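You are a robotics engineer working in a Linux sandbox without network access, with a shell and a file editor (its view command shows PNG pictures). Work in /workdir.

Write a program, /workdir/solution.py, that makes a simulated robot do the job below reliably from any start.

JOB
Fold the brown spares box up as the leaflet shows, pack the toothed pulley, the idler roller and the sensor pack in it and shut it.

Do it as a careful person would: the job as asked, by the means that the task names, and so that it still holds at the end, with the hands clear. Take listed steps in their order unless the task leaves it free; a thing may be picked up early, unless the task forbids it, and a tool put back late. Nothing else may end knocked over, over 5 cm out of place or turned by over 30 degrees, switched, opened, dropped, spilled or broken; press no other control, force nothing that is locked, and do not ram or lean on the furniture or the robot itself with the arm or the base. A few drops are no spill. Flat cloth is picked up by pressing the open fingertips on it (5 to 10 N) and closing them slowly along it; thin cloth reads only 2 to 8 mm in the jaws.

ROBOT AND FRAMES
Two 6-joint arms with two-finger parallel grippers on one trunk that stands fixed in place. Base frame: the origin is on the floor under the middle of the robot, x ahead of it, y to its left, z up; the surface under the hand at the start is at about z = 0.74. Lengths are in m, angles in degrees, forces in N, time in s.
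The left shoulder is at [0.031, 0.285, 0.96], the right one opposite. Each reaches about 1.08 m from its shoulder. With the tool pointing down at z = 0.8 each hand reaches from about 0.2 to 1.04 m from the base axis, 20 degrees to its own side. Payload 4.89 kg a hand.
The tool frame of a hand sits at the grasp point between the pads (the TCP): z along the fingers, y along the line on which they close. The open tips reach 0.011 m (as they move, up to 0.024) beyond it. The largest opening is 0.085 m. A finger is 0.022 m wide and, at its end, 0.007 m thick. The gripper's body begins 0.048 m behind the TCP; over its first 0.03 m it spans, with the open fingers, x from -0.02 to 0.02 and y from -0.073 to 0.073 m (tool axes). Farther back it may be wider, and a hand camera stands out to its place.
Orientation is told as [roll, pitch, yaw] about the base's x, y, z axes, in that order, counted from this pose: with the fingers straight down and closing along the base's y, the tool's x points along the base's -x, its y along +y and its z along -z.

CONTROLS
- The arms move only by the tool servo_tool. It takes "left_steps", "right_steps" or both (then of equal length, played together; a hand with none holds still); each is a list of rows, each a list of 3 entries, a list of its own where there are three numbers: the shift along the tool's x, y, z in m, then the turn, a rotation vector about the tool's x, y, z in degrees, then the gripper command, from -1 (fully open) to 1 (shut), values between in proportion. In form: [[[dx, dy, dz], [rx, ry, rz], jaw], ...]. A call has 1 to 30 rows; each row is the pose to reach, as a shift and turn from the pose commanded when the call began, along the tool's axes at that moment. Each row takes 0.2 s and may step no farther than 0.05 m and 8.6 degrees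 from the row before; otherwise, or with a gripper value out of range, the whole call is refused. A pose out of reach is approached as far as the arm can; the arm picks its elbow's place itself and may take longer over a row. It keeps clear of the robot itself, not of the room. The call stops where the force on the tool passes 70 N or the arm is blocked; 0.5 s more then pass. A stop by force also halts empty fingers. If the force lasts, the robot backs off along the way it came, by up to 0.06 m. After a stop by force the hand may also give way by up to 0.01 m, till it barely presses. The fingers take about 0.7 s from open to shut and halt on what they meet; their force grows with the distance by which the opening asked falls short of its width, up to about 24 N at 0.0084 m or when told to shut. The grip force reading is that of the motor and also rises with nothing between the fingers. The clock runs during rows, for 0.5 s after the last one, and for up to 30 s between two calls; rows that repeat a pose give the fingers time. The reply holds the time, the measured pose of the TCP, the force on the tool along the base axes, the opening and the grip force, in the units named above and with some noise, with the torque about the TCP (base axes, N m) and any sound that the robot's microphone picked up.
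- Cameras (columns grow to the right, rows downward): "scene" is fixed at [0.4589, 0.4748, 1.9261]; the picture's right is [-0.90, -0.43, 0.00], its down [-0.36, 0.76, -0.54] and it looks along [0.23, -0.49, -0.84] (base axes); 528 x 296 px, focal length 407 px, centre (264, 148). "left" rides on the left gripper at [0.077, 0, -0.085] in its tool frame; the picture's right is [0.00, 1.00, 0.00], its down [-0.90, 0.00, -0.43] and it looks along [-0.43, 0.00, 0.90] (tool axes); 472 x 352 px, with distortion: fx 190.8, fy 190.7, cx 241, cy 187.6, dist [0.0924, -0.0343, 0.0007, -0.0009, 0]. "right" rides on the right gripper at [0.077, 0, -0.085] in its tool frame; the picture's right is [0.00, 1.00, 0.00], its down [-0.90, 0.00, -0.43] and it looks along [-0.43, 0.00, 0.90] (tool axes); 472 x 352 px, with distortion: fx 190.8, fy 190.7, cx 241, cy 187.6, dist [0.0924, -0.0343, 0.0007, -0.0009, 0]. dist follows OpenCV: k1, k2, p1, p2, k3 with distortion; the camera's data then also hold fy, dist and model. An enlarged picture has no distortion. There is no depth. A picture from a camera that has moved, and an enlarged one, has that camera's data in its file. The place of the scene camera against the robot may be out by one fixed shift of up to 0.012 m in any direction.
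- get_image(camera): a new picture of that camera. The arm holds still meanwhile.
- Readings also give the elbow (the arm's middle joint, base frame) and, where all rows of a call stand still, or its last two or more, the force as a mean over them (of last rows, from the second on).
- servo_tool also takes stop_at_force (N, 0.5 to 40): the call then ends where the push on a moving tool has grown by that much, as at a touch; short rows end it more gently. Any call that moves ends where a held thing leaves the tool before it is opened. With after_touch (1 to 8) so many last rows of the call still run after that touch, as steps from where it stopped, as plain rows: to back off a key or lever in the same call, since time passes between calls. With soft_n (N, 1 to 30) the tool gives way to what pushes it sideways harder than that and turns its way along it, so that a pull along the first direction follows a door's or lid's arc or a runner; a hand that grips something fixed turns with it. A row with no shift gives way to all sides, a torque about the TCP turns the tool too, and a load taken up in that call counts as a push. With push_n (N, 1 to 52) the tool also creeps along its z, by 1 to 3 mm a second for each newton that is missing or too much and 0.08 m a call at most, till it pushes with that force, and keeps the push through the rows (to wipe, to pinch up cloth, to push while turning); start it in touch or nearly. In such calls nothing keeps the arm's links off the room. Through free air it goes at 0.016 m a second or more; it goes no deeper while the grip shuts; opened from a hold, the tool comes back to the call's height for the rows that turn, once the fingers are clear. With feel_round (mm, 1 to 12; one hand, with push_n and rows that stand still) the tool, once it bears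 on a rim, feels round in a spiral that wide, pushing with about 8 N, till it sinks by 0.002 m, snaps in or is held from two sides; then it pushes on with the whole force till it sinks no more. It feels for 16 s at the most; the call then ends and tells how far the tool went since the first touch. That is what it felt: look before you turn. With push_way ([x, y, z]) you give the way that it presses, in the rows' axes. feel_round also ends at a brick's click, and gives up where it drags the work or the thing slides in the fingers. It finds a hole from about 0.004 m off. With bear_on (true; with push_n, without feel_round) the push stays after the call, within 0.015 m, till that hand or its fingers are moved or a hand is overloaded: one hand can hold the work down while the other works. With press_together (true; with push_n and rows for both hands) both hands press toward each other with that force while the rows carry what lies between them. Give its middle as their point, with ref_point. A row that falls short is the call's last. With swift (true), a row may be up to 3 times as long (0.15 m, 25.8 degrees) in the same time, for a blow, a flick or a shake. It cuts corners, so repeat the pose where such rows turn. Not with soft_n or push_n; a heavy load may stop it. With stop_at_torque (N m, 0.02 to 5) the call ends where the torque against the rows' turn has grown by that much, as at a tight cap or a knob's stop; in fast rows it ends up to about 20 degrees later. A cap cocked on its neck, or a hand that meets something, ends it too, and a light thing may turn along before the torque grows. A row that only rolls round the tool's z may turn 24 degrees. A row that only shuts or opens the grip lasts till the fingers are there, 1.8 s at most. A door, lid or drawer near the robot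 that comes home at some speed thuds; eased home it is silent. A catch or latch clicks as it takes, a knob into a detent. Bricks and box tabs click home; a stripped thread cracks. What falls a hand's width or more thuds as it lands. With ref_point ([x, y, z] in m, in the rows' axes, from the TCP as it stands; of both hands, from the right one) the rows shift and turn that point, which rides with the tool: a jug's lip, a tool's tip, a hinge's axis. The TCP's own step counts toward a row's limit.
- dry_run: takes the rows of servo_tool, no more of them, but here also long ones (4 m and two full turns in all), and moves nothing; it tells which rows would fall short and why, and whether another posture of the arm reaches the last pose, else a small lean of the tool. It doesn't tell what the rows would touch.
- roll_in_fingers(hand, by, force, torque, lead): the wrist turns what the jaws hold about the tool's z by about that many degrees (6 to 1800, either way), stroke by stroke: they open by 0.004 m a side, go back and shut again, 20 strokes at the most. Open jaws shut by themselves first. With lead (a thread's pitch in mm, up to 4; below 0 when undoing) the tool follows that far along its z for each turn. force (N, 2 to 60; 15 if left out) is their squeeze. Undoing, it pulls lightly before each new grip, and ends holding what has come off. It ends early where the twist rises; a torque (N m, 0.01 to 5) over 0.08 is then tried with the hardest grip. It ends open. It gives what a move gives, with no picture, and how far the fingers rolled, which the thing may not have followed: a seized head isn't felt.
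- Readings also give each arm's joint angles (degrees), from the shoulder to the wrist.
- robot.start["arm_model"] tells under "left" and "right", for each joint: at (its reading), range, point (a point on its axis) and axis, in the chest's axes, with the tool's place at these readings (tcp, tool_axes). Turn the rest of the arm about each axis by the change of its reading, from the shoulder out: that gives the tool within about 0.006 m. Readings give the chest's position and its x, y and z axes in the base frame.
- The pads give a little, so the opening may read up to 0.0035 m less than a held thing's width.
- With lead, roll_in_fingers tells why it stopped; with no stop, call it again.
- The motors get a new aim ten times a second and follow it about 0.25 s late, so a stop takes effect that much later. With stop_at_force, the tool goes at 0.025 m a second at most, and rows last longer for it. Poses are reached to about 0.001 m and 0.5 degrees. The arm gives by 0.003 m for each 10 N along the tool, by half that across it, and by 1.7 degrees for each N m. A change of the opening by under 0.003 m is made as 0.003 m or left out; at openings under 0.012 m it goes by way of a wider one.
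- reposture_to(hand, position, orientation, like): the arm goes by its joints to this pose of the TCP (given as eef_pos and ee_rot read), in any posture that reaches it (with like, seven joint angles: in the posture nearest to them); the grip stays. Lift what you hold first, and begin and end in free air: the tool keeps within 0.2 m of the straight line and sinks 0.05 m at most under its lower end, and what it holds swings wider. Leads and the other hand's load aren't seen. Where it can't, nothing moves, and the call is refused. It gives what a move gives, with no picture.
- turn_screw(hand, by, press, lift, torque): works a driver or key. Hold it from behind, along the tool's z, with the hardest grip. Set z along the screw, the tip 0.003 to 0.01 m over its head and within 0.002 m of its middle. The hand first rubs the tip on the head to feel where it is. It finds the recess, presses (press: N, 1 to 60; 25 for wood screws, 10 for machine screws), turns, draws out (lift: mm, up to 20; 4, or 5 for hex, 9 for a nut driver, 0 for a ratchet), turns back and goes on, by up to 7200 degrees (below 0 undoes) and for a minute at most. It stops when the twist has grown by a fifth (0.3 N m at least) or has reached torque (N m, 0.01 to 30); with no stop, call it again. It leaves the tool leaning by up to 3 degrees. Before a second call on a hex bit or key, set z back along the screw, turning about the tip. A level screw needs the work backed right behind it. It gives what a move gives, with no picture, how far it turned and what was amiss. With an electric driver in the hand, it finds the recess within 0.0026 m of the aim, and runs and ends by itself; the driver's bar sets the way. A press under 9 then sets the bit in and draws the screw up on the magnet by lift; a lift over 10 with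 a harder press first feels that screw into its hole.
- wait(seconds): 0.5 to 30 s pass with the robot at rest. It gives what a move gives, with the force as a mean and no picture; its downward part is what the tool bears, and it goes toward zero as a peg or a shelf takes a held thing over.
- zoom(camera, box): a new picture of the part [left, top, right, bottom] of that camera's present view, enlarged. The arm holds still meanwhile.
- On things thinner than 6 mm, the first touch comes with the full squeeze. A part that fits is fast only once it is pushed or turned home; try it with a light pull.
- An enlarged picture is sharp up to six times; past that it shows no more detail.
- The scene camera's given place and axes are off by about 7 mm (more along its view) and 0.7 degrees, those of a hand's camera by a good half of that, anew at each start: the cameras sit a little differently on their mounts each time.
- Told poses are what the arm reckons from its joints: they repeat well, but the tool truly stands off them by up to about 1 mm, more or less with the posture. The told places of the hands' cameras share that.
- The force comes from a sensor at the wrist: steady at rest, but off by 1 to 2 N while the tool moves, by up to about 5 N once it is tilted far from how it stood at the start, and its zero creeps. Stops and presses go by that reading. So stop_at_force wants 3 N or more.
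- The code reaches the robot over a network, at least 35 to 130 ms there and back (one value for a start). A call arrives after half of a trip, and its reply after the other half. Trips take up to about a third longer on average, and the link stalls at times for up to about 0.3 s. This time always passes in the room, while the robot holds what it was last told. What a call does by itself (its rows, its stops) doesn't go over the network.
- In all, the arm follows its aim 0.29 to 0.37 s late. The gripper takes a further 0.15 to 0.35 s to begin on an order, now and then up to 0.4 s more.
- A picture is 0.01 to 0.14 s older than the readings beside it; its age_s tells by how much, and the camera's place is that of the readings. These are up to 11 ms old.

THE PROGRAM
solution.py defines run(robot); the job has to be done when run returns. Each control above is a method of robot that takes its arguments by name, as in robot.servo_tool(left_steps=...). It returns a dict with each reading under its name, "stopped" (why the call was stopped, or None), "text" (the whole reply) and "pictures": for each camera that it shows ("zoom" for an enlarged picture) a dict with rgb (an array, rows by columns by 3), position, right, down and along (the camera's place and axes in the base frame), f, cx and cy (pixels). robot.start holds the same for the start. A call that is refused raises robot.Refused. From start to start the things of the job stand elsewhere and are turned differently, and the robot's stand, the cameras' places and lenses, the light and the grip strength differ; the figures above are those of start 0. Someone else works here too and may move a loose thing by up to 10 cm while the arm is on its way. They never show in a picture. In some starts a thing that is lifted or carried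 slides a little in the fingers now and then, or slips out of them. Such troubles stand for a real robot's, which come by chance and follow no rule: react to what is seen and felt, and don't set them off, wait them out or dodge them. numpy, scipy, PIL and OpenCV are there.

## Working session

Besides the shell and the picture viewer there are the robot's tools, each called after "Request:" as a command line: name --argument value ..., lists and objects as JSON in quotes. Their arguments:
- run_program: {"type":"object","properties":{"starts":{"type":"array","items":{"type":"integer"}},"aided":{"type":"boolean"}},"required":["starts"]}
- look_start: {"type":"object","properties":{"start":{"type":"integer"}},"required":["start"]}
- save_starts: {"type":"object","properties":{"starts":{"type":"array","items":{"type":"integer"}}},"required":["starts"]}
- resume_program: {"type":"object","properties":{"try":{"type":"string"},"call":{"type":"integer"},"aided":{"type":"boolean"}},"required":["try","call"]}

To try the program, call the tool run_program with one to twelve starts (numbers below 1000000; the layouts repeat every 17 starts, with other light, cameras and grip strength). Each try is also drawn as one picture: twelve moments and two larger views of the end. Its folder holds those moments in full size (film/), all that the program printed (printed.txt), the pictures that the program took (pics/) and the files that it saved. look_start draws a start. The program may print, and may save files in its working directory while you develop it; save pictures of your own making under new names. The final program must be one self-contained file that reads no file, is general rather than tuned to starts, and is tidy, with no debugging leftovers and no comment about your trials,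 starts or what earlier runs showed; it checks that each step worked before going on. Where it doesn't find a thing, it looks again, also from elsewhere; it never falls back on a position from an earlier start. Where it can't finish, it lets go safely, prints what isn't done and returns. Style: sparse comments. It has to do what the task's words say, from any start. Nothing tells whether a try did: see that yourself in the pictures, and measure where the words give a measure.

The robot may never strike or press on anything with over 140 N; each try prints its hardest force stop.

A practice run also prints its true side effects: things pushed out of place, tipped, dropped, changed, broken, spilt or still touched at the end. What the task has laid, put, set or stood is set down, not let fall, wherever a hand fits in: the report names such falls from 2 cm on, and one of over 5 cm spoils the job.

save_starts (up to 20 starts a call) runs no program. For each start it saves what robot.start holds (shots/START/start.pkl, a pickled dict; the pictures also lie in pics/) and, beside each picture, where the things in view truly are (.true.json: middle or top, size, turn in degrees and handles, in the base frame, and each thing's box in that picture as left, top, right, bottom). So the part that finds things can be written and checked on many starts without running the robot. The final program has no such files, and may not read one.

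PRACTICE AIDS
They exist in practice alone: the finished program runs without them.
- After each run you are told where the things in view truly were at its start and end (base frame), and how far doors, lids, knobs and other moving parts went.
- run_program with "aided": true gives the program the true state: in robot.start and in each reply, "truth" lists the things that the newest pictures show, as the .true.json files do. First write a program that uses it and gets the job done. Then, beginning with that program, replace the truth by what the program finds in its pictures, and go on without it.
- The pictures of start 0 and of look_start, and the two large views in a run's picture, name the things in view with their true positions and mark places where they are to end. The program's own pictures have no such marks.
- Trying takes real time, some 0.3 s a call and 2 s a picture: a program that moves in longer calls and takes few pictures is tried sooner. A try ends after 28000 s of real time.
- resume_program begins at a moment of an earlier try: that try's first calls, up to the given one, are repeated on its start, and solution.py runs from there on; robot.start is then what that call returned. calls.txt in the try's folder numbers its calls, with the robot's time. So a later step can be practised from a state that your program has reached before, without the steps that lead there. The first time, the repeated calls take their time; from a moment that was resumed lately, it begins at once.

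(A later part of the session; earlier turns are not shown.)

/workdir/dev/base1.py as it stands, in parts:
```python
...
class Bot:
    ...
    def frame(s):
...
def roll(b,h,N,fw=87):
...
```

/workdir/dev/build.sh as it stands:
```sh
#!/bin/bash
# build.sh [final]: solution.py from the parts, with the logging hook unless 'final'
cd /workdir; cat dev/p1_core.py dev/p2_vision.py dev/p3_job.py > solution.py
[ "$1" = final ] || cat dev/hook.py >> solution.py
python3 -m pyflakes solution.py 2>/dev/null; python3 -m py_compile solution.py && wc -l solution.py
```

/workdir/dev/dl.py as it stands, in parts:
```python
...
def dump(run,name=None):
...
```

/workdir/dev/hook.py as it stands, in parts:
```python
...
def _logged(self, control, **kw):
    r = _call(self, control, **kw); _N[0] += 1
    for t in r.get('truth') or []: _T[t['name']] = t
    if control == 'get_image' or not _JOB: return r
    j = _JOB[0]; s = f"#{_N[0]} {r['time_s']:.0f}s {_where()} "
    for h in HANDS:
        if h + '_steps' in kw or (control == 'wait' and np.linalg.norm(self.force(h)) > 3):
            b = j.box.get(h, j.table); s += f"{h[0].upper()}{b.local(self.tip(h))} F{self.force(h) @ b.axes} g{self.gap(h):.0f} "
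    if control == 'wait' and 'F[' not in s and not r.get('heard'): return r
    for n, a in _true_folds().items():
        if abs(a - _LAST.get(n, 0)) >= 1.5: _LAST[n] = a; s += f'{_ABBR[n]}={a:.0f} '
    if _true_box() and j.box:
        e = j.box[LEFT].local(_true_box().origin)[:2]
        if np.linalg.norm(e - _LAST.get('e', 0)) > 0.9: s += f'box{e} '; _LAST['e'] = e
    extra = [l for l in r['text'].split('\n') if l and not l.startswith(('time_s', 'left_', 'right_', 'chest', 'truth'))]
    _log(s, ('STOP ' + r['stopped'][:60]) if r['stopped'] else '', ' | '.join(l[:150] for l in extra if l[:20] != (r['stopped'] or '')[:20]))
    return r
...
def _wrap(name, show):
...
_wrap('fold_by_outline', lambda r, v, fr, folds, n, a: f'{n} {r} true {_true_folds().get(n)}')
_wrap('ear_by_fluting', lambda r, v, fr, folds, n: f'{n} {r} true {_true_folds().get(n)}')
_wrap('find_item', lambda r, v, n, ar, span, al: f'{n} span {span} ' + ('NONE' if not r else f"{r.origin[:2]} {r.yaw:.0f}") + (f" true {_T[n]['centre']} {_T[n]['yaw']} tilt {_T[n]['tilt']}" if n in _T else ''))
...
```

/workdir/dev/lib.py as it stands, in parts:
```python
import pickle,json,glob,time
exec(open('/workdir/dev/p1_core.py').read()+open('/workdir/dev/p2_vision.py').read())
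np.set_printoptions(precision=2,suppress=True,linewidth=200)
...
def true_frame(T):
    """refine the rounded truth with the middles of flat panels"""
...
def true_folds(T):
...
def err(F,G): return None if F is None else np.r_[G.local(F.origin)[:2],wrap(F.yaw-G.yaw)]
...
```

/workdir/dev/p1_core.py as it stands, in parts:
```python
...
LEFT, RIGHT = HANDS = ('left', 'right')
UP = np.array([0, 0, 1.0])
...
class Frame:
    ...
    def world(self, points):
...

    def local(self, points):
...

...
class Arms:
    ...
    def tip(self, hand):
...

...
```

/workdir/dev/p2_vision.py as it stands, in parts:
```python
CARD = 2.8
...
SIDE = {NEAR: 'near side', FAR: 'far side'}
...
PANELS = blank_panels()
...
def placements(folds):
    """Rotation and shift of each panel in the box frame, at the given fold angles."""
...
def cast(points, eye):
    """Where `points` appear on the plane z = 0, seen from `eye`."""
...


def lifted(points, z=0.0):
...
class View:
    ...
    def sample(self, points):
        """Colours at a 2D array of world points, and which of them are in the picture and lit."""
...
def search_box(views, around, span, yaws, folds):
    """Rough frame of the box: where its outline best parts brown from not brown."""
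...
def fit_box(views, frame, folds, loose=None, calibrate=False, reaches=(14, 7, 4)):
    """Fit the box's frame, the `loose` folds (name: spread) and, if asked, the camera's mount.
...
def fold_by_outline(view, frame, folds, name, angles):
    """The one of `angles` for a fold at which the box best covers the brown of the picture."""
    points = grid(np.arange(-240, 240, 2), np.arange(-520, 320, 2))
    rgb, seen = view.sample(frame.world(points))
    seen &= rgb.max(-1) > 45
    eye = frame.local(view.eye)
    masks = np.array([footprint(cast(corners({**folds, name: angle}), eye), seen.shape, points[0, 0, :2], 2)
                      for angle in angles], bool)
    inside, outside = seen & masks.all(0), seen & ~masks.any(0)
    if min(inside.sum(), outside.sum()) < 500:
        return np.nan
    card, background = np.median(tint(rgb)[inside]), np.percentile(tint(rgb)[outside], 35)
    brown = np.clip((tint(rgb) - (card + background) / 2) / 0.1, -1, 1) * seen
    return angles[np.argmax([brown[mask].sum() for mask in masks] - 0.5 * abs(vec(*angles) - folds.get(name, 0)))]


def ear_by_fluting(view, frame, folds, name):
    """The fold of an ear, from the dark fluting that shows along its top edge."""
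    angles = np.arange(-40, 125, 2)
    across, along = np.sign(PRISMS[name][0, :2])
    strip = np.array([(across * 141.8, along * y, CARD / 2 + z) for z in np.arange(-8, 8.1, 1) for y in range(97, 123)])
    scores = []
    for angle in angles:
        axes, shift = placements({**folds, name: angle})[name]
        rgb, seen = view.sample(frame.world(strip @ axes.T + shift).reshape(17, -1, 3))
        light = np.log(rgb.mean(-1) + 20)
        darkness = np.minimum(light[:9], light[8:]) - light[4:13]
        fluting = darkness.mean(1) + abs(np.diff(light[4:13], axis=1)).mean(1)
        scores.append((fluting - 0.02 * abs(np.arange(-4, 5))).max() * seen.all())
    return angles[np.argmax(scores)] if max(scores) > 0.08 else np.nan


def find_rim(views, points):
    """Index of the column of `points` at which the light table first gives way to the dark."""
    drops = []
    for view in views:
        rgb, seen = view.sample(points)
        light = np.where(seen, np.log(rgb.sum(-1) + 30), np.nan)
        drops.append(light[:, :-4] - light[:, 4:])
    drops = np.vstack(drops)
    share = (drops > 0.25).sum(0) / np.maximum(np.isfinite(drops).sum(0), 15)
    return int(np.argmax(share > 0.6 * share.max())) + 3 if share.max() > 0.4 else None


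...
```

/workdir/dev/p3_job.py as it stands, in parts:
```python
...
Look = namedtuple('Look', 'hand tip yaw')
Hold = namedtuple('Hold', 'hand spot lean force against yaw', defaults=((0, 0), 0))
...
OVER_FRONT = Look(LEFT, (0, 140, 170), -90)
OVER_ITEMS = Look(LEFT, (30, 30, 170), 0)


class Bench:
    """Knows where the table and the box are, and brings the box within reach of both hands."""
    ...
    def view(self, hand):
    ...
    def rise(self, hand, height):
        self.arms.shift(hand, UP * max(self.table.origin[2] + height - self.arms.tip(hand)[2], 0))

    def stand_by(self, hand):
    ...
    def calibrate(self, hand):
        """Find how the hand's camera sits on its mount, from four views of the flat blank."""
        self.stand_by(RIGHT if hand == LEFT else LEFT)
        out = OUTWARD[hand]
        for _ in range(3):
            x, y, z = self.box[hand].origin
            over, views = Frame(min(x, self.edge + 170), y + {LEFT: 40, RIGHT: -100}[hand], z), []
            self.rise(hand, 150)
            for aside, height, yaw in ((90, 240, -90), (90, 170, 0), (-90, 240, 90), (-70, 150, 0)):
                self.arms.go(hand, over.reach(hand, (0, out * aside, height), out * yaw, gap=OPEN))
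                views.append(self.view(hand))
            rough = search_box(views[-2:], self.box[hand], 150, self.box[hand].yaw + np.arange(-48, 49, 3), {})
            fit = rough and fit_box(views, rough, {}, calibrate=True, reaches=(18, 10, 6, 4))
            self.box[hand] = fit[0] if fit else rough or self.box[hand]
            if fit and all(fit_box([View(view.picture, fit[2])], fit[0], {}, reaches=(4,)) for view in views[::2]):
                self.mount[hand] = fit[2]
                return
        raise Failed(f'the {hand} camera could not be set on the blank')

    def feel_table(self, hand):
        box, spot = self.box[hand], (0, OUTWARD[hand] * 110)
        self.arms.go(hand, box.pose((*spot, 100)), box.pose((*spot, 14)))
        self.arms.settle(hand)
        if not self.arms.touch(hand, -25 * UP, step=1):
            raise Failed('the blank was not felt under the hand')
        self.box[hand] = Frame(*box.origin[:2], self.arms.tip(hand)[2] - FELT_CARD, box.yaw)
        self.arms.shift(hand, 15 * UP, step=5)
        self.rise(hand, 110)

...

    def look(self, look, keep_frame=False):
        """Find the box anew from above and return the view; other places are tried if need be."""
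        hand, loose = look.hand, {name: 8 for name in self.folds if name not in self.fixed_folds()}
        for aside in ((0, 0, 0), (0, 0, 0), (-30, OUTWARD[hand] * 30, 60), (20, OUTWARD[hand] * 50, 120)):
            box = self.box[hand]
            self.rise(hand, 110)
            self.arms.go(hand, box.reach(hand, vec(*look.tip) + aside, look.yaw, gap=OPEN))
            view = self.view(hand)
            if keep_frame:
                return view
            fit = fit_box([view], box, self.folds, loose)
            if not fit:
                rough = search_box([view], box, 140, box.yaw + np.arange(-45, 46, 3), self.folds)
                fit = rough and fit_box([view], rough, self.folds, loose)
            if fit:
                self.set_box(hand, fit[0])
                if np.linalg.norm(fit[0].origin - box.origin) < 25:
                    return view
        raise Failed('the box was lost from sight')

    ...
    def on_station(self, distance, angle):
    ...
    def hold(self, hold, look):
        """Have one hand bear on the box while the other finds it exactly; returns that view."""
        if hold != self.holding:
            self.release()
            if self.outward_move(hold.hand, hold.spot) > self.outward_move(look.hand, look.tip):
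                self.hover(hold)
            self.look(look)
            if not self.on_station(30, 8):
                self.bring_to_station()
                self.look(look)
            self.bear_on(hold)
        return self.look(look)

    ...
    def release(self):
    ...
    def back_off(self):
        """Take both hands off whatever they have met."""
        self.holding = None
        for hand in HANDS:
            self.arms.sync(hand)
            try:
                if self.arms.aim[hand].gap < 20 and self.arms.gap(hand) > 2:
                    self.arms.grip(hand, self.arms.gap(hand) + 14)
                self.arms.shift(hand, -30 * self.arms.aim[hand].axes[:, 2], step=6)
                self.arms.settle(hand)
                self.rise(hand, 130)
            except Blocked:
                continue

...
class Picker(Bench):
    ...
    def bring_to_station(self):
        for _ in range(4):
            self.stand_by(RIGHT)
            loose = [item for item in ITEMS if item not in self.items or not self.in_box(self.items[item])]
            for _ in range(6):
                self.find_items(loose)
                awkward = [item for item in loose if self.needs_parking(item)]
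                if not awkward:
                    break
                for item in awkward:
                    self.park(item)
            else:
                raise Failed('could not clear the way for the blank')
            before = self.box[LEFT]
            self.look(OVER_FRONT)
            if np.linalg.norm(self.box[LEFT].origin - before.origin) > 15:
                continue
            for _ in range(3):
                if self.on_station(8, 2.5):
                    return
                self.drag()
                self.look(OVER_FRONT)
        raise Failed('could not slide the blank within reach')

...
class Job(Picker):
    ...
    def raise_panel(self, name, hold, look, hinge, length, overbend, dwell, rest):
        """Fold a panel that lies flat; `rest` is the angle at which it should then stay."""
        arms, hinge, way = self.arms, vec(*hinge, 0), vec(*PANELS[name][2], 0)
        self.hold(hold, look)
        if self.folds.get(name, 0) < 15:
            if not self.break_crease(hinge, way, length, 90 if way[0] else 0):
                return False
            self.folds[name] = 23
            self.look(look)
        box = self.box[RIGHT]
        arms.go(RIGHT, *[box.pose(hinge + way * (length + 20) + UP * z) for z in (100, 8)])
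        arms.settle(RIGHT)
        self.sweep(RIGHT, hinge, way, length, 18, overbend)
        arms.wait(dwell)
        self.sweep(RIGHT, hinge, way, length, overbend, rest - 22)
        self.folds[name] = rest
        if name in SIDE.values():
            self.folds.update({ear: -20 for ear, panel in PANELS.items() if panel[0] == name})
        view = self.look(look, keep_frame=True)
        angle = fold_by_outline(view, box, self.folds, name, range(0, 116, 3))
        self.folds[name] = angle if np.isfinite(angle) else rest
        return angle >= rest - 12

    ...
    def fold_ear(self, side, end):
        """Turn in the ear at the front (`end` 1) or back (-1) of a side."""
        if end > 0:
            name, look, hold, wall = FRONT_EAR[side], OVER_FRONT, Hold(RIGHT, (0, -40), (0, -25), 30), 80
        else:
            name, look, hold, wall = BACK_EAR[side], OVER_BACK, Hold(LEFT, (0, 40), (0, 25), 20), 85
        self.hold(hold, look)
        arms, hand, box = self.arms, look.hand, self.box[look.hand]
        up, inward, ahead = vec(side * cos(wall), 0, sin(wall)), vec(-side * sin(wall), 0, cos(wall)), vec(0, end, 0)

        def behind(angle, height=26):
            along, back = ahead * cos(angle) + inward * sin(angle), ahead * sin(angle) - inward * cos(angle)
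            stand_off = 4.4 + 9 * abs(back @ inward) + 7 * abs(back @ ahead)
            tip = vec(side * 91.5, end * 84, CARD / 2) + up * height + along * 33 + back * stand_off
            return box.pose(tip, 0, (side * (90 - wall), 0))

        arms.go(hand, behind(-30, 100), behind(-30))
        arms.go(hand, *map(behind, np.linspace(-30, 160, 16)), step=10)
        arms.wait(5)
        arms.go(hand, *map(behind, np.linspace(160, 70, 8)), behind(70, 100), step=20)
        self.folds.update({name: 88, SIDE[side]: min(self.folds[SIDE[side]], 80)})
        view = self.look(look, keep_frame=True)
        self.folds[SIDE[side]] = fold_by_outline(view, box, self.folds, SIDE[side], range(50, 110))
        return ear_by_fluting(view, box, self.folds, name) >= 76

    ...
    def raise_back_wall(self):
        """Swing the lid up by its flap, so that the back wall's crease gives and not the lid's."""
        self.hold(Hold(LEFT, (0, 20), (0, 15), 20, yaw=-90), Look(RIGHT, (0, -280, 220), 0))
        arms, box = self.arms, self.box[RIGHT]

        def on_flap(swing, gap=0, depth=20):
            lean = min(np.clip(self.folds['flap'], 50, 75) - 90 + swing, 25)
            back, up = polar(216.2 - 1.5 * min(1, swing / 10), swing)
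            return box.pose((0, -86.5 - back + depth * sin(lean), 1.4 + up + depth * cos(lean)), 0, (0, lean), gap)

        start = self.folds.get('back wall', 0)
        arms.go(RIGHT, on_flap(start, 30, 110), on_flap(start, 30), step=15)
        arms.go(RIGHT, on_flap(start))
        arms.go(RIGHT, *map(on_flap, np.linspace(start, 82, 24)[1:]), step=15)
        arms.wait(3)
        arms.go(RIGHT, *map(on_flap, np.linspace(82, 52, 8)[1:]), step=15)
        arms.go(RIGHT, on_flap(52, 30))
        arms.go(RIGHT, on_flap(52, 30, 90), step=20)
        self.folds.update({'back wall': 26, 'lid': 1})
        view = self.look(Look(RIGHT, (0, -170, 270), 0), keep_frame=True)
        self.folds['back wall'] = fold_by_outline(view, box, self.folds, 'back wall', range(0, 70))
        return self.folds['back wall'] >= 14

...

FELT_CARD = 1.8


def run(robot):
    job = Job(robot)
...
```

View /tmp/e.png

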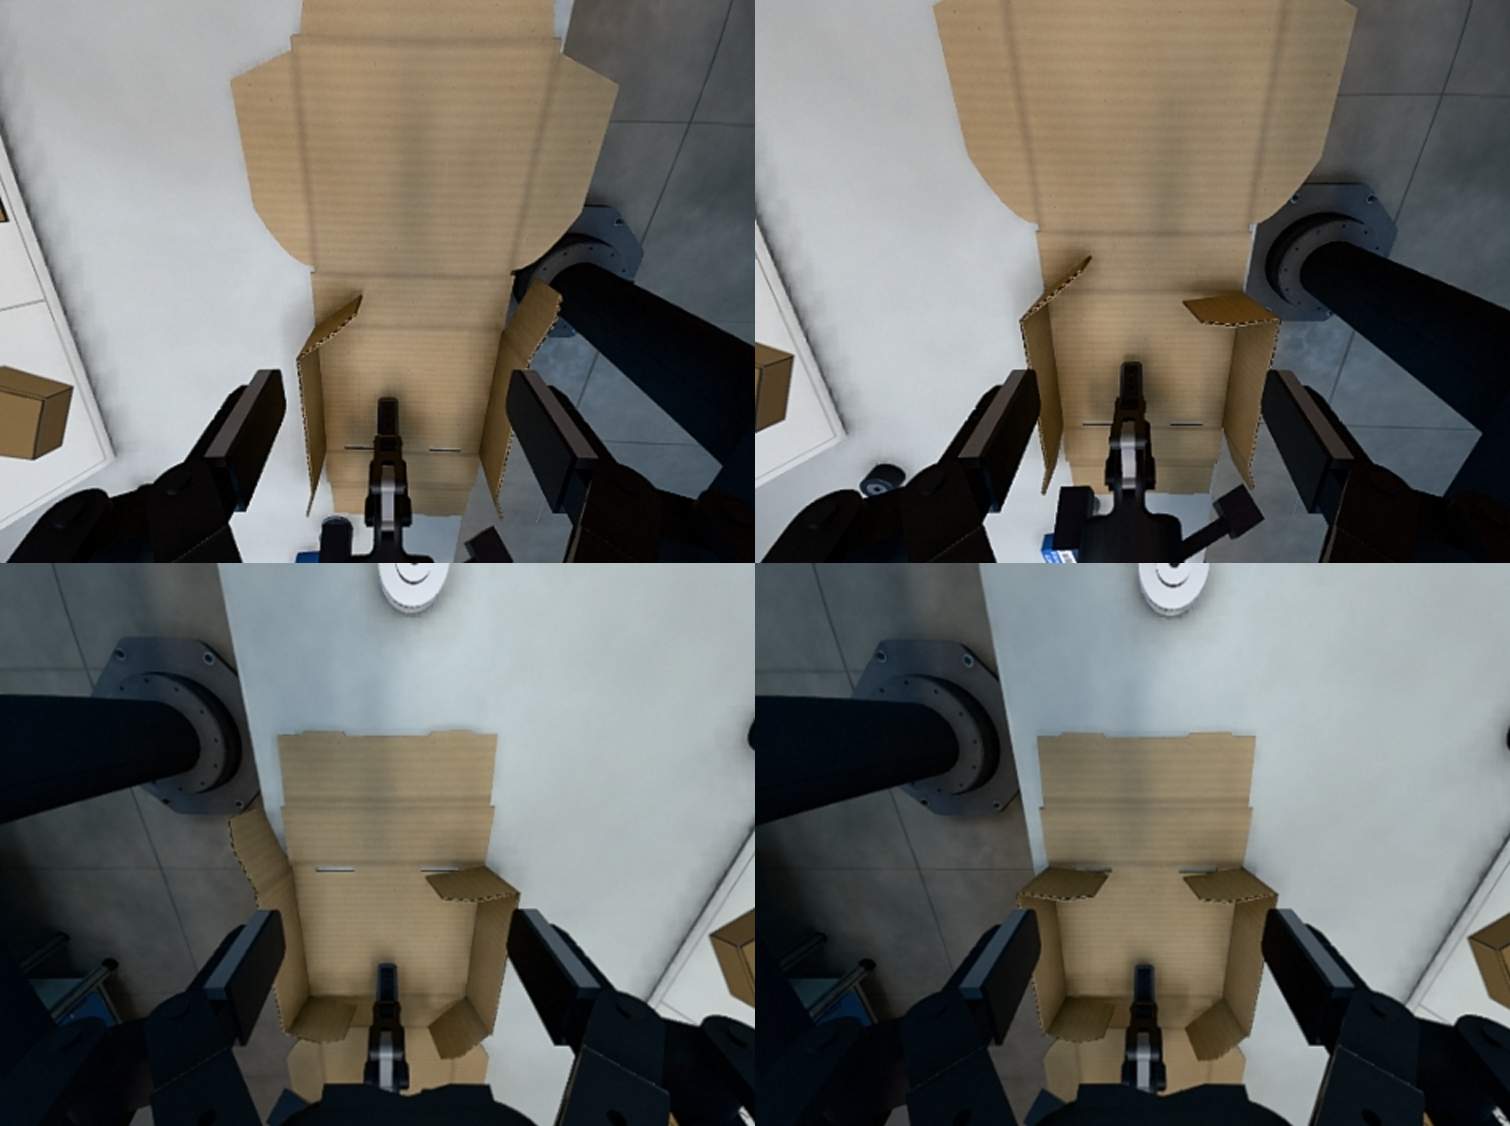

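```bash
cd /workdir && python3 - <<'EOF'
import re
p='dev/p2_vision.py'; s=open(p).read()
a=s.index('def ear_by_fluting'); b=s.index('def find_rim')
s=s[:a]+'''def fold_by_edges(view, frame, folds, name, angles):
    """The one of `angles` for an ear's fold at which its rim best follows edges in the picture."""
    rim = lifted(np.array(PANELS[name][3]), CARD / 2)
    rim = np.vstack([np.linspace(start, end, 12)[2:-1] for start, end in zip(rim[1:], np.roll(rim, -1, 0)[1:])])
    eye, scores = frame.local(view.eye), []
    for angle in angles:
        axes, shift = placements({**folds, name: angle})[name]
        flat = cast(rim @ axes.T + shift, eye).reshape(-1, 9, 2)
        run = flat[:, -1:] - flat[:, :1]
        across = run[..., ::-1] * (1, -1) / np.linalg.norm(run, axis=-1, keepdims=True)
        strips = flat[:, :, None] + across[:, :, None] * np.arange(-4, 4.1)[:, None]
        rgb, seen = view.sample(frame.world(lifted(strips.reshape(-1, 9, 2))))
        light = np.log(rgb.mean(-1) + 20)
        steps = np.minimum(abs(light[:, 2:] - light[:, :-2]), 0.2) * (1 - 0.1 * abs(np.arange(-3, 4)))
        scores.append((steps.max(1) * seen.all(1)).mean())
    return angles[np.argmax(scores)] if max(scores) > 0.07 else np.nan


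'''+s[b:]
open(p,'w').write(s)
EOF
cat > /tmp/a.py <<'EOF'
exec(open('/workdir/dev/dl.py').read().replace("read())","read().replace('    return angles[np.argmax(scores)] if max(scores) > 0.07','    print(np.round(np.array(scores)[::3]*100).astype(int))\\n    return angles[np.argmax(scores)] if max(scores) > 0.07'))",1)) if 0 else exec(open('/workdir/dev/dl.py').read())
src=open('/workdir/dev/p2_vision.py').read(); a=src.index('def fold_by_edges'); b=src.index('def find_rim')
exec(src[a:b].replace("    return angles[","    print(np.round(np.array(scores)[::2]*100).astype(int))\n    return angles["))
for r,n,f,a,k,T in dump('043','ear_by_fluting'):
    v,F,folds,name=a
    loose={x:8 for x in folds}
    F2=search_box([v],F,140,F.yaw+np.arange(-45,46,3),folds); fit=fit_box([v],F,folds,loose) or fit_box([v],F2,folds,loose)
    tf=true_folds(T); side=PANELS[name][0]
    folds[side]=fold_by_outline(v,fit[0],{**folds,side:80},side,range(50,110))
    print(name,err(fit[0],true_frame(T)),'side',folds[side],fit[1][side],tf[side],'ear',fold_by_edges(v,fit[0],folds,name,range(-40,125,2)),tf[name])
EOF
python3 /tmp/a.py
```

```text
[ 1  1  1  1  1  2  2  3  3  5  7  9  8  8 10 10 10 10 10 10 11 13 18 18 13  8  7  6  6  5  4  4  4  3  3  3  3  4  3  3  3  3]
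far back ear [-1.02 -0.81 -0.01] side 87 88.34694952538962 86.5 ear 50 51.1
[ 6  7  7 10 11  9  7  9 11 13 14 13 13 13 10  7  7  7  7  8  8  8  8  8  6  7  7  8  7  8  9 11 18 18 13  8  5  4  3  3  3  4]
near back ear [-0.94 -0.51  0.07] side 75 75.11822937440745 74.0 ear 92 89.9
[ 7  8  7  9 11 12 11  9 10 11 12 13 12 11 11 10  8  8  7  6  6  7  8  7  7  7  6  7  6  7  8 11 17 17 11  7  5  4  4  3  3  3]
near back ear [-0.64 -0.43 -0.01] side 76 75.95464654934932 74.9 ear 90 89.9
[ 1  1  1  1  1  1  1  2  3  4  5  6  5  4  4  4  5  6  6  7  7  8  8  8  7  6  7  7  7  7  7  8 11 16 18 15 10  6  5  5  4  4]
far front ear [ 0.94 -0.4   0.  ] side 79 77.61169862383551 75.2 ear 96 92.7
[ 4  5  6  6  6  6  5  5  5  6  6  6  6  6  7  6  5  5  6  6  7  8  9  9  8  7  7  7  7  8  9 10 16 18 15 10  7  5  4  4  4  4]
near front ear [ 1.2  -0.4  -0.03] side 76 78.17994843910022 77.4 ear 92 90.9
[ 4  5  5  6  6  6  5  5  5  6  6  7  6  6  7  5  5  6  6  6  6  7  8  7  7  7  7  6  7  8 10 11 15 18 16 12  9  6  5  4  4  4]
near front ear [ 1.2  -0.48 -0.03] side 77 78.3079984435198 77.4 ear 92 91.9
[ 4  5  6  6  6  6  6  5  5  6  6  6  5  5  6  6  5  5  6  6  6  7  8  8  8  7  7  6  7  8 10 12 15 18 16 11  9  6  4  4  4  4]
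near front ear [ 0.91 -0.37 -0.02] side 76 78.38200780873052 77.5 ear 92 91.9
```

```bash
cd /workdir && python3 - <<'EOF'
p='dev/p3_job.py'; s=open(p).read()
def rep(a,b,n=1):
    global s
    assert s.count(a)>=1,a
    if n==1: assert s.count(a)==1,(a,s.count(a))
    s=s.replace(a,b)
rep("\nFELT_CARD = 1.8\n\n","")
rep("FELT_CARD","CARD")
rep("""        self.arms.shift(hand, UP * max(self.table.origin[2] + height - self.arms.tip(hand)[2], 0))
""","""        missing = self.table.origin[2] + height - self.arms.tip(hand)[2]
        if missing > 3:
            self.arms.shift(hand, missing * UP)
""")
rep("def look(self, look, keep_frame=False):","def look(self, look, insist=True):")
rep("""            if keep_frame:
                return view
""","")
rep("""                if np.linalg.norm(fit[0].origin - box.origin) < 25:
                    return view
""","""            if (fit and np.linalg.norm(fit[0].origin - box.origin) < 25) or not (fit or insist):
                return view
""")
rep("keep_frame=True","insist=False",0)
rep("fold_by_outline(view, box, self.folds, name, range(0, 116, 3))","fold_by_outline(view, self.box[RIGHT], self.folds, name, range(0, 116, 3))")
rep("fold_by_outline(view, box, self.folds, SIDE[side], range(50, 110))","fold_by_outline(view, self.box[hand], self.folds, SIDE[side], range(50, 110))")
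rep("        return ear_by_fluting(view, box, self.folds, name) >= 76","""        self.folds[name] = fold_by_edges(view, self.box[hand], self.folds, name, range(-40, 125, 2))
        return self.folds[name] >= 78""")
rep("fold_by_outline(view, box, self.folds, 'back wall'","fold_by_outline(view, self.box[RIGHT], self.folds, 'back wall'")
rep("Hold(RIGHT, (0, -40), (0, -25), 30)","HOLD_BACK",0)
rep("Hold(LEFT, (0, 40), (0, 25), 20)","HOLD_FRONT")
rep("OVER_ITEMS = Look(LEFT, (30, 30, 170), 0)\n","""OVER_ITEMS = Look(LEFT, (30, 30, 170), 0)
HOLD_BACK = Hold(RIGHT, (0, -40), (0, -25), 42)
HOLD_FRONT = Hold(LEFT, (0, 40), (0, 25), 42)
""")
rep("along * 33","along * 38")
rep("""                    return
            except Blocked:""","""                    return
                self.release()
            except Blocked:""")
rep("""            for _ in range(3):
                if self.on_station(8, 2.5):""","""            for _ in range(6):
                if self.on_station(8, 2.5):""")
open(p,'w').write(s)
p='dev/p2_vision.py'; s=open(p).read()
rep("    return angles[np.argmax(scores)] if max(scores) > 0.07 else np.nan","    return angles[np.argmax(scores)]")
rep("""        return np.nan
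    card,""","""        return angles[0]
    card,""")
open(p,'w').write(s)
p='dev/p3_job.py'; s=open(p).read()
rep("""        angle = fold_by_outline(view, self.box[RIGHT], self.folds, name, range(0, 116, 3))
        self.folds[name] = angle if np.isfinite(angle) else rest
        return angle >= rest - 12""","""        self.folds[name] = fold_by_outline(view, self.box[RIGHT], self.folds, name, range(0, 116, 3))
        return self.folds[name] >= rest - 12""")
open(p,'w').write(s)
p='dev/hook.py'; s=open(p).read()
rep("_wrap('ear_by_fluting', lambda r, v, fr, folds, n:","_wrap('fold_by_edges', lambda r, v, fr, folds, n, a:")
rep("'chest', 'truth'))]","'chest', 'truth', 'left joints', 'right joints'))]")
open(p,'w').write(s)
EOF
dev/build.sh; cat > dev/sum.sh <<'EOF'
#!/bin/bash
# sum.sh RUN: step results that failed, last result
for d in /workdir/runs/$1*; do echo "$(basename $d): $(grep -c '\-> True' $d/log.txt) ok; $(tail -c 200 $d/printed.txt | head -c 0)$(grep -o 'Stopped: [^.]*' $d/printed.txt)"; grep -E -- '-> (False|EXC)' $d/log.txt | cut -c1-170 | sed 's/^/    /'; done
EOF
chmod +x dev/sum.sh
```

```text
1409 solution.py
```

Request:
run_program --starts '[3,0,13]' --aided true

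```text
start 3: the program ran to its end; ended at 1035 s after 592 calls; force stops 0; side effects: none; picture: runs/044_start3/film.png
truly, at the start (base frame, m): brown spares box middle [0.65, -0.151, 0.741], turned -169.0 degrees; toothed pulley middle [0.625, 0.118, 0.75], turned -167.0 degrees; brown spares box inside top [0.65, -0.153, 0.743], turned -169.0 degrees; idler roller middle [0.855, 0.053, 0.75], turned 4.0 degrees; sensor pack middle [0.659, 0.209, 0.75], turned -80.0 degrees; brown spares box back wall middle [0.671, -0.262, 0.741], turned to -0.0 degrees (shut 90.0, open 0.0); brown spares box right back ear middle [0.555, -0.284, 0.741], turned to 0.0 degrees (shut 90.0, open 0.0); brown spares box left back ear middle [0.787, -0.24, 0.741], turned to 0.0 degrees (shut 90.0, open 0.0); brown spares box right side middle [0.534, -0.173, 0.741], turned to 0.0 degrees (shut 90.0, open 0.0); brown spares box left side middle [0.766, -0.129, 0.741], turned to 0.0 degrees (shut 90.0, open 0.0); brown spares box lid middle [0.691, -0.368, 0.741], turned to 0.0 degrees (shut 90.0, open 0.0); brown spares box right lid wing middle [0.586, -0.392, 0.741], turned to 0.0 degrees (shut 90.0, open 0.0); brown spares box front wall middle [0.629, -0.04, 0.741], turned to -0.0 degrees (shut 90.0, open 0.0); brown spares box left lid wing middle [0.797, -0.352, 0.741], turned to 0.0 degrees (shut 90.0, open 0.0); leaflet middle [0.955, -0.231, 0.873], turned -95.0 degrees; brown spares box wall top middle [0.623, -0.01, 0.741], turned to -0.0 degrees (shut 90.0, open 0.0)
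truly, at the end (base frame, m): brown spares box middle [0.552, -0.144, 0.741], turned -178.0 degrees; toothed pulley middle [0.51, -0.146, 0.753], turned -166.0 degrees; brown spares box inside top [0.552, -0.146, 0.743], turned -178.0 degrees; idler roller middle [0.598, -0.142, 0.753], turned 5.0 degrees; sensor pack middle [0.555, -0.196, 0.753], turned 2.0 degrees; brown spares box back wall middle [0.555, -0.232, 0.768], turned to 87.5 degrees (shut 90.0, open 0.0); brown spares box right back ear middle [0.493, -0.23, 0.768], turned to 89.5 degrees (shut 90.0, open 0.0); brown spares box wall top middle [0.548, -0.061, 0.794], turned to 93.8 degrees (shut 90.0, open 0.0); brown spares box left back ear middle [0.617, -0.225, 0.768], turned to 89.5 degrees (shut 90.0, open 0.0); brown spares box front wall middle [0.548, -0.057, 0.768], turned to 89.5 degrees (shut 90.0, open 0.0); brown spares box lid flap middle [0.549, -0.069, 0.776], turned to 88.4 degrees (shut 90.0, open 0.0); brown spares box inner wall middle [0.549, -0.064, 0.768], turned to 85.4 degrees (shut 90.0, open 0.0)
truly, parts that move: brown spares box back wall turns from 90 (shut) to 0 (open) degrees: -0 at the start, -0.2 to 90.5 on the way, 87.5 at the end; brown spares box right back ear turns from 90 (shut) to 0 (open) degrees: 0 at the start, -49.4 to 154.2 on the way, 89.5 at the end; brown spares box left back ear turns from 90 (shut) to 0 (open) degrees: 0 at the start, -36.9 to 153.6 on the way, 89.5 at the end; brown spares box right side turns from 90 (shut) to 0 (open) degrees: 0 at the start, 0 to 152.1 on the way, 89.7 at the end; brown spares box left side turns from 90 (shut) to 0 (open) degrees: 0 at the start, 0 to 149 on the way, 89.7 at the end; brown spares box lid turns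 from 90 (shut) to 0 (open) degrees: 0 at the start, -0.9 to 91.2 on the way, 91.2 at the end; brown spares box right lid wing turns from 90 (shut) to 0 (open) degrees: 0 at the start, 0 to 161.9 on the way, 95.1 at the end; brown spares box front wall turns from 90 (shut) to 0 (open) degrees: -0 at the start, -0.1 to 90.5 on the way, 89.5 at the end

start 0: the program ran to its end; ended at 733 s after 450 calls; force stops 0; side effects: none; picture: runs/044_start0/film.png
truly, at the start (base frame, m): brown spares box middle [0.749, -0.249, 0.741], turned 161.0 degrees; toothed pulley middle [0.946, 0.059, 0.75], turned -74.0 degrees; brown spares box inside top [0.748, -0.251, 0.743], turned 161.0 degrees; idler roller middle [0.764, 0.154, 0.75], turned 24.0 degrees; sensor pack middle [0.67, 0.048, 0.75], turned -47.0 degrees; brown spares box right back ear middle [0.6, -0.316, 0.741], turned to 0.0 degrees (shut 90.0, open 0.0); brown spares box right lid wing middle [0.572, -0.425, 0.741], turned to 0.0 degrees (shut 90.0, open 0.0); brown spares box right side middle [0.637, -0.21, 0.741], turned to 0.0 degrees (shut 90.0, open 0.0); brown spares box back wall middle [0.711, -0.356, 0.741], turned to -0.0 degrees (shut 90.0, open 0.0); brown spares box lid middle [0.675, -0.458, 0.741], turned to 0.0 degrees (shut 90.0, open 0.0); brown spares box right front ear middle [0.675, -0.104, 0.741], turned to -0.0 degrees (shut 90.0, open 0.0); brown spares box lid flap middle [0.641, -0.555, 0.741], turned to 0.0 degrees (shut 90.0, open 0.0); brown spares box left back ear middle [0.822, -0.394, 0.741], turned to 0.0 degrees (shut 90.0, open 0.0); brown spares box left lid wing middle [0.775, -0.497, 0.741], turned to 0.0 degrees (shut 90.0, open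 0.0); brown spares box front wall middle [0.786, -0.142, 0.741], turned to -0.0 degrees (shut 90.0, open 0.0); brown spares box left side middle [0.86, -0.288, 0.741], turned to 0.0 degrees (shut 90.0, open 0.0)
truly, at the end (base frame, m): brown spares box middle [0.68, -0.151, 0.742], turned 176.0 degrees; toothed pulley middle [0.846, 0.202, 0.75], turned -74.0 degrees; brown spares box inside top [0.68, -0.153, 0.743], turned 176.0 degrees; idler roller middle [0.764, 0.154, 0.75], turned 24.0 degrees; sensor pack middle [0.665, 0.157, 0.75], turned 0.0 degrees; brown spares box lid middle [0.667, -0.372, 0.741], turned to 0.0 degrees (shut 90.0, open 0.0); brown spares box lid flap middle [0.66, -0.475, 0.742], turned to 0.2 degrees (shut 90.0, open 0.0); brown spares box left lid wing middle [0.774, -0.382, 0.742], turned to 0.2 degrees (shut 90.0, open 0.0); brown spares box right lid wing middle [0.559, -0.368, 0.742], turned to 0.3 degrees (shut 90.0, open 0.0); brown spares box back wall middle [0.673, -0.264, 0.742], turned to -0.0 degrees (shut 90.0, open 0.0); brown spares box wall top middle [0.689, -0.008, 0.742], turned to -0.0 degrees (shut 90.0, open 0.0); brown spares box front wall middle [0.687, -0.038, 0.742], turned to 0.0 degrees (shut 90.0, open 0.0); brown spares box inner wall middle [0.691, 0.021, 0.742], turned to -0.0 degrees (shut 90.0, open 0.0); brown spares box right front ear middle [0.57, -0.031, 0.742], turned to -0.0 degrees (shut 90.0, open 0.0); brown spares box left back ear middle [0.791, -0.27, 0.742], turned to 0.3 degrees (shut 90.0, open 0.0); brown spares box right back ear middle [0.556, -0.256, 0.742], turned to 0.0 degrees (shut 90.0, open 0.0)
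truly, parts that move: brown spares box right back ear turns from 90 (shut) to 0 (open) degrees: 0 at the start, 0 to 0 on the way, 0 at the end; brown spares box right lid wing turns from 90 (shut) to 0 (open) degrees: 0 at the start, 0 to 0.3 on the way, 0.3 at the end; brown spares box right side turns from 90 (shut) to 0 (open) degrees: 0 at the start, 0 to 0.2 on the way, 0.2 at the end; brown spares box back wall turns from 90 (shut) to 0 (open) degrees: -0 at the start, -0 to -0 on the way, -0 at the end; brown spares box lid turns from 90 (shut) to 0 (open) degrees: 0 at the start, 0 to 0 on the way, 0 at the end; brown spares box right front ear turns from 90 (shut) to 0 (open) degrees: -0 at the start, -0 to -0 on the way, -0 at the end; brown spares box lid flap turns from 90 (shut) to 0 (open) degrees: 0 at the start, 0 to 0.3 on the way, 0.2 at the end; brown spares box left back ear turns from 90 (shut) to 0 (open) degrees: 0 at the start, 0 to 0.4 on the way, 0.3 at the end
Stopped: could not slide the blank within reach. Not done: find the blank; fold up the near side; fold up the far side; fold in the far back ear; fold in the near back ear; fold in the far front ear; fold in the near front ear; set the sides upright; fold up the front wall; lock the inner wall; fold up the near wing; fold up the far wing; fold up the flap; fold up the back wall; find the parts; pack the toothed pulley; pack the idler roller; pack the sensor pack; shut the lid

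start 13: the program ran to its end; ended at 705 s after 460 calls; force stops 0; side effects: none; picture: runs/044_start13/film.png
truly, at the start (base frame, m): brown spares box middle [0.825, -0.2, 0.741], turned 139.0 degrees; toothed pulley middle [0.872, 0.079, 0.75], turned 154.0 degrees; brown spares box inside top [0.824, -0.201, 0.743], turned 139.0 degrees; idler roller middle [0.759, 0.173, 0.75], turned 23.0 degrees; sensor pack middle [0.71, -0.012, 0.75], turned -33.0 degrees; brown spares box lid middle [0.68, -0.367, 0.741], turned to 0.0 degrees (shut 90.0, open 0.0); brown spares box lid flap middle [0.612, -0.445, 0.741], turned to 0.0 degrees (shut 90.0, open 0.0); brown spares box right lid wing middle [0.596, -0.299, 0.741], turned to 0.0 degrees (shut 90.0, open 0.0); brown spares box left lid wing middle [0.759, -0.44, 0.741], turned to 0.0 degrees (shut 90.0, open 0.0); brown spares box back wall middle [0.751, -0.286, 0.741], turned to -0.0 degrees (shut 90.0, open 0.0); brown spares box right back ear middle [0.662, -0.208, 0.741], turned to 0.0 degrees (shut 90.0, open 0.0); brown spares box left back ear middle [0.84, -0.362, 0.741], turned to 0.0 degrees (shut 90.0, open 0.0); brown spares box right side middle [0.736, -0.123, 0.741], turned to 0.0 degrees (shut 90.0, open 0.0); brown spares box left side middle [0.914, -0.277, 0.741], turned to -0.0 degrees (shut 90.0, open 0.0); brown spares box right front ear middle [0.809, -0.038, 0.741], turned to -0.0 degrees (shut 90.0, open 0.0); brown spares box front wall middle [0.899, -0.114, 0.741], turned to -0.0 degrees (shut 90.0, open 0.0)
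truly, at the end (base frame, m): brown spares box middle [0.717, -0.101, 0.742], turned 178.0 degrees; toothed pulley middle [0.885, 0.193, 0.75], turned 152.0 degrees; brown spares box inside top [0.717, -0.103, 0.743], turned 178.0 degrees; idler roller middle [0.759, 0.173, 0.75], turned 23.0 degrees; sensor pack middle [0.661, 0.208, 0.75], turned 0.0 degrees; brown spares box lid middle [0.708, -0.322, 0.741], turned to 0.0 degrees (shut 90.0, open 0.0); brown spares box lid flap middle [0.703, -0.425, 0.742], turned to 0.2 degrees (shut 90.0, open 0.0); brown spares box right lid wing middle [0.6, -0.321, 0.742], turned to 0.1 degrees (shut 90.0, open 0.0); brown spares box left lid wing middle [0.815, -0.33, 0.742], turned to 0.2 degrees (shut 90.0, open 0.0); brown spares box back wall middle [0.712, -0.214, 0.742], turned to -0.0 degrees (shut 90.0, open 0.0); brown spares box wall top middle [0.723, 0.042, 0.741], turned to 0.0 degrees (shut 90.0, open 0.0); brown spares box front wall middle [0.722, 0.012, 0.741], turned to 0.0 degrees (shut 90.0, open 0.0); brown spares box inner wall middle [0.725, 0.072, 0.742], turned to 0.0 degrees (shut 90.0, open 0.0); brown spares box right front ear middle [0.604, 0.017, 0.742], turned to 0.1 degrees (shut 90.0, open 0.0); brown spares box right back ear middle [0.594, -0.208, 0.742], turned to 0.3 degrees (shut 90.0, open 0.0); brown spares box left back ear middle [0.83, -0.218, 0.742], turned to 0.2 degrees (shut 90.0, open 0.0)
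truly, parts that move: brown spares box lid turns from 90 (shut) to 0 (open) degrees: 0 at the start, 0 to 0 on the way, 0 at the end; brown spares box lid flap turns from 90 (shut) to 0 (open) degrees: 0 at the start, 0 to 0.2 on the way, 0.2 at the end; brown spares box right lid wing turns from 90 (shut) to 0 (open) degrees: 0 at the start, 0 to 0.2 on the way, 0.1 at the end; brown spares box left lid wing turns from 90 (shut) to 0 (open) degrees: 0 at the start, 0 to 0.2 on the way, 0.2 at the end; brown spares box back wall turns from 90 (shut) to 0 (open) degrees: -0 at the start, -0 to -0 on the way, -0 at the end; brown spares box right back ear turns from 90 (shut) to 0 (open) degrees: 0 at the start, 0 to 0.4 on the way, 0.3 at the end; brown spares box left back ear turns from 90 (shut) to 0 (open) degrees: 0 at the start, 0 to 0.3 on the way, 0.2 at the end; brown spares box right side turns from 90 (shut) to 0 (open) degrees: 0 at the start, 0 to 0.1 on the way, 0 at the end
Stopped: could not slide the blank within reach. Not done: find the blank; fold up the near side; fold up the far side; fold in the far back ear; fold in the near back ear; fold in the far front ear; fold in the near front ear; set the sides upright; fold up the front wall; lock the inner wall; fold up the near wing; fold up the far wing; fold up the flap; fold up the back wall; find the parts; pack the toothed pulley; pack the idler roller; pack the sensor pack; shut the lid
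```

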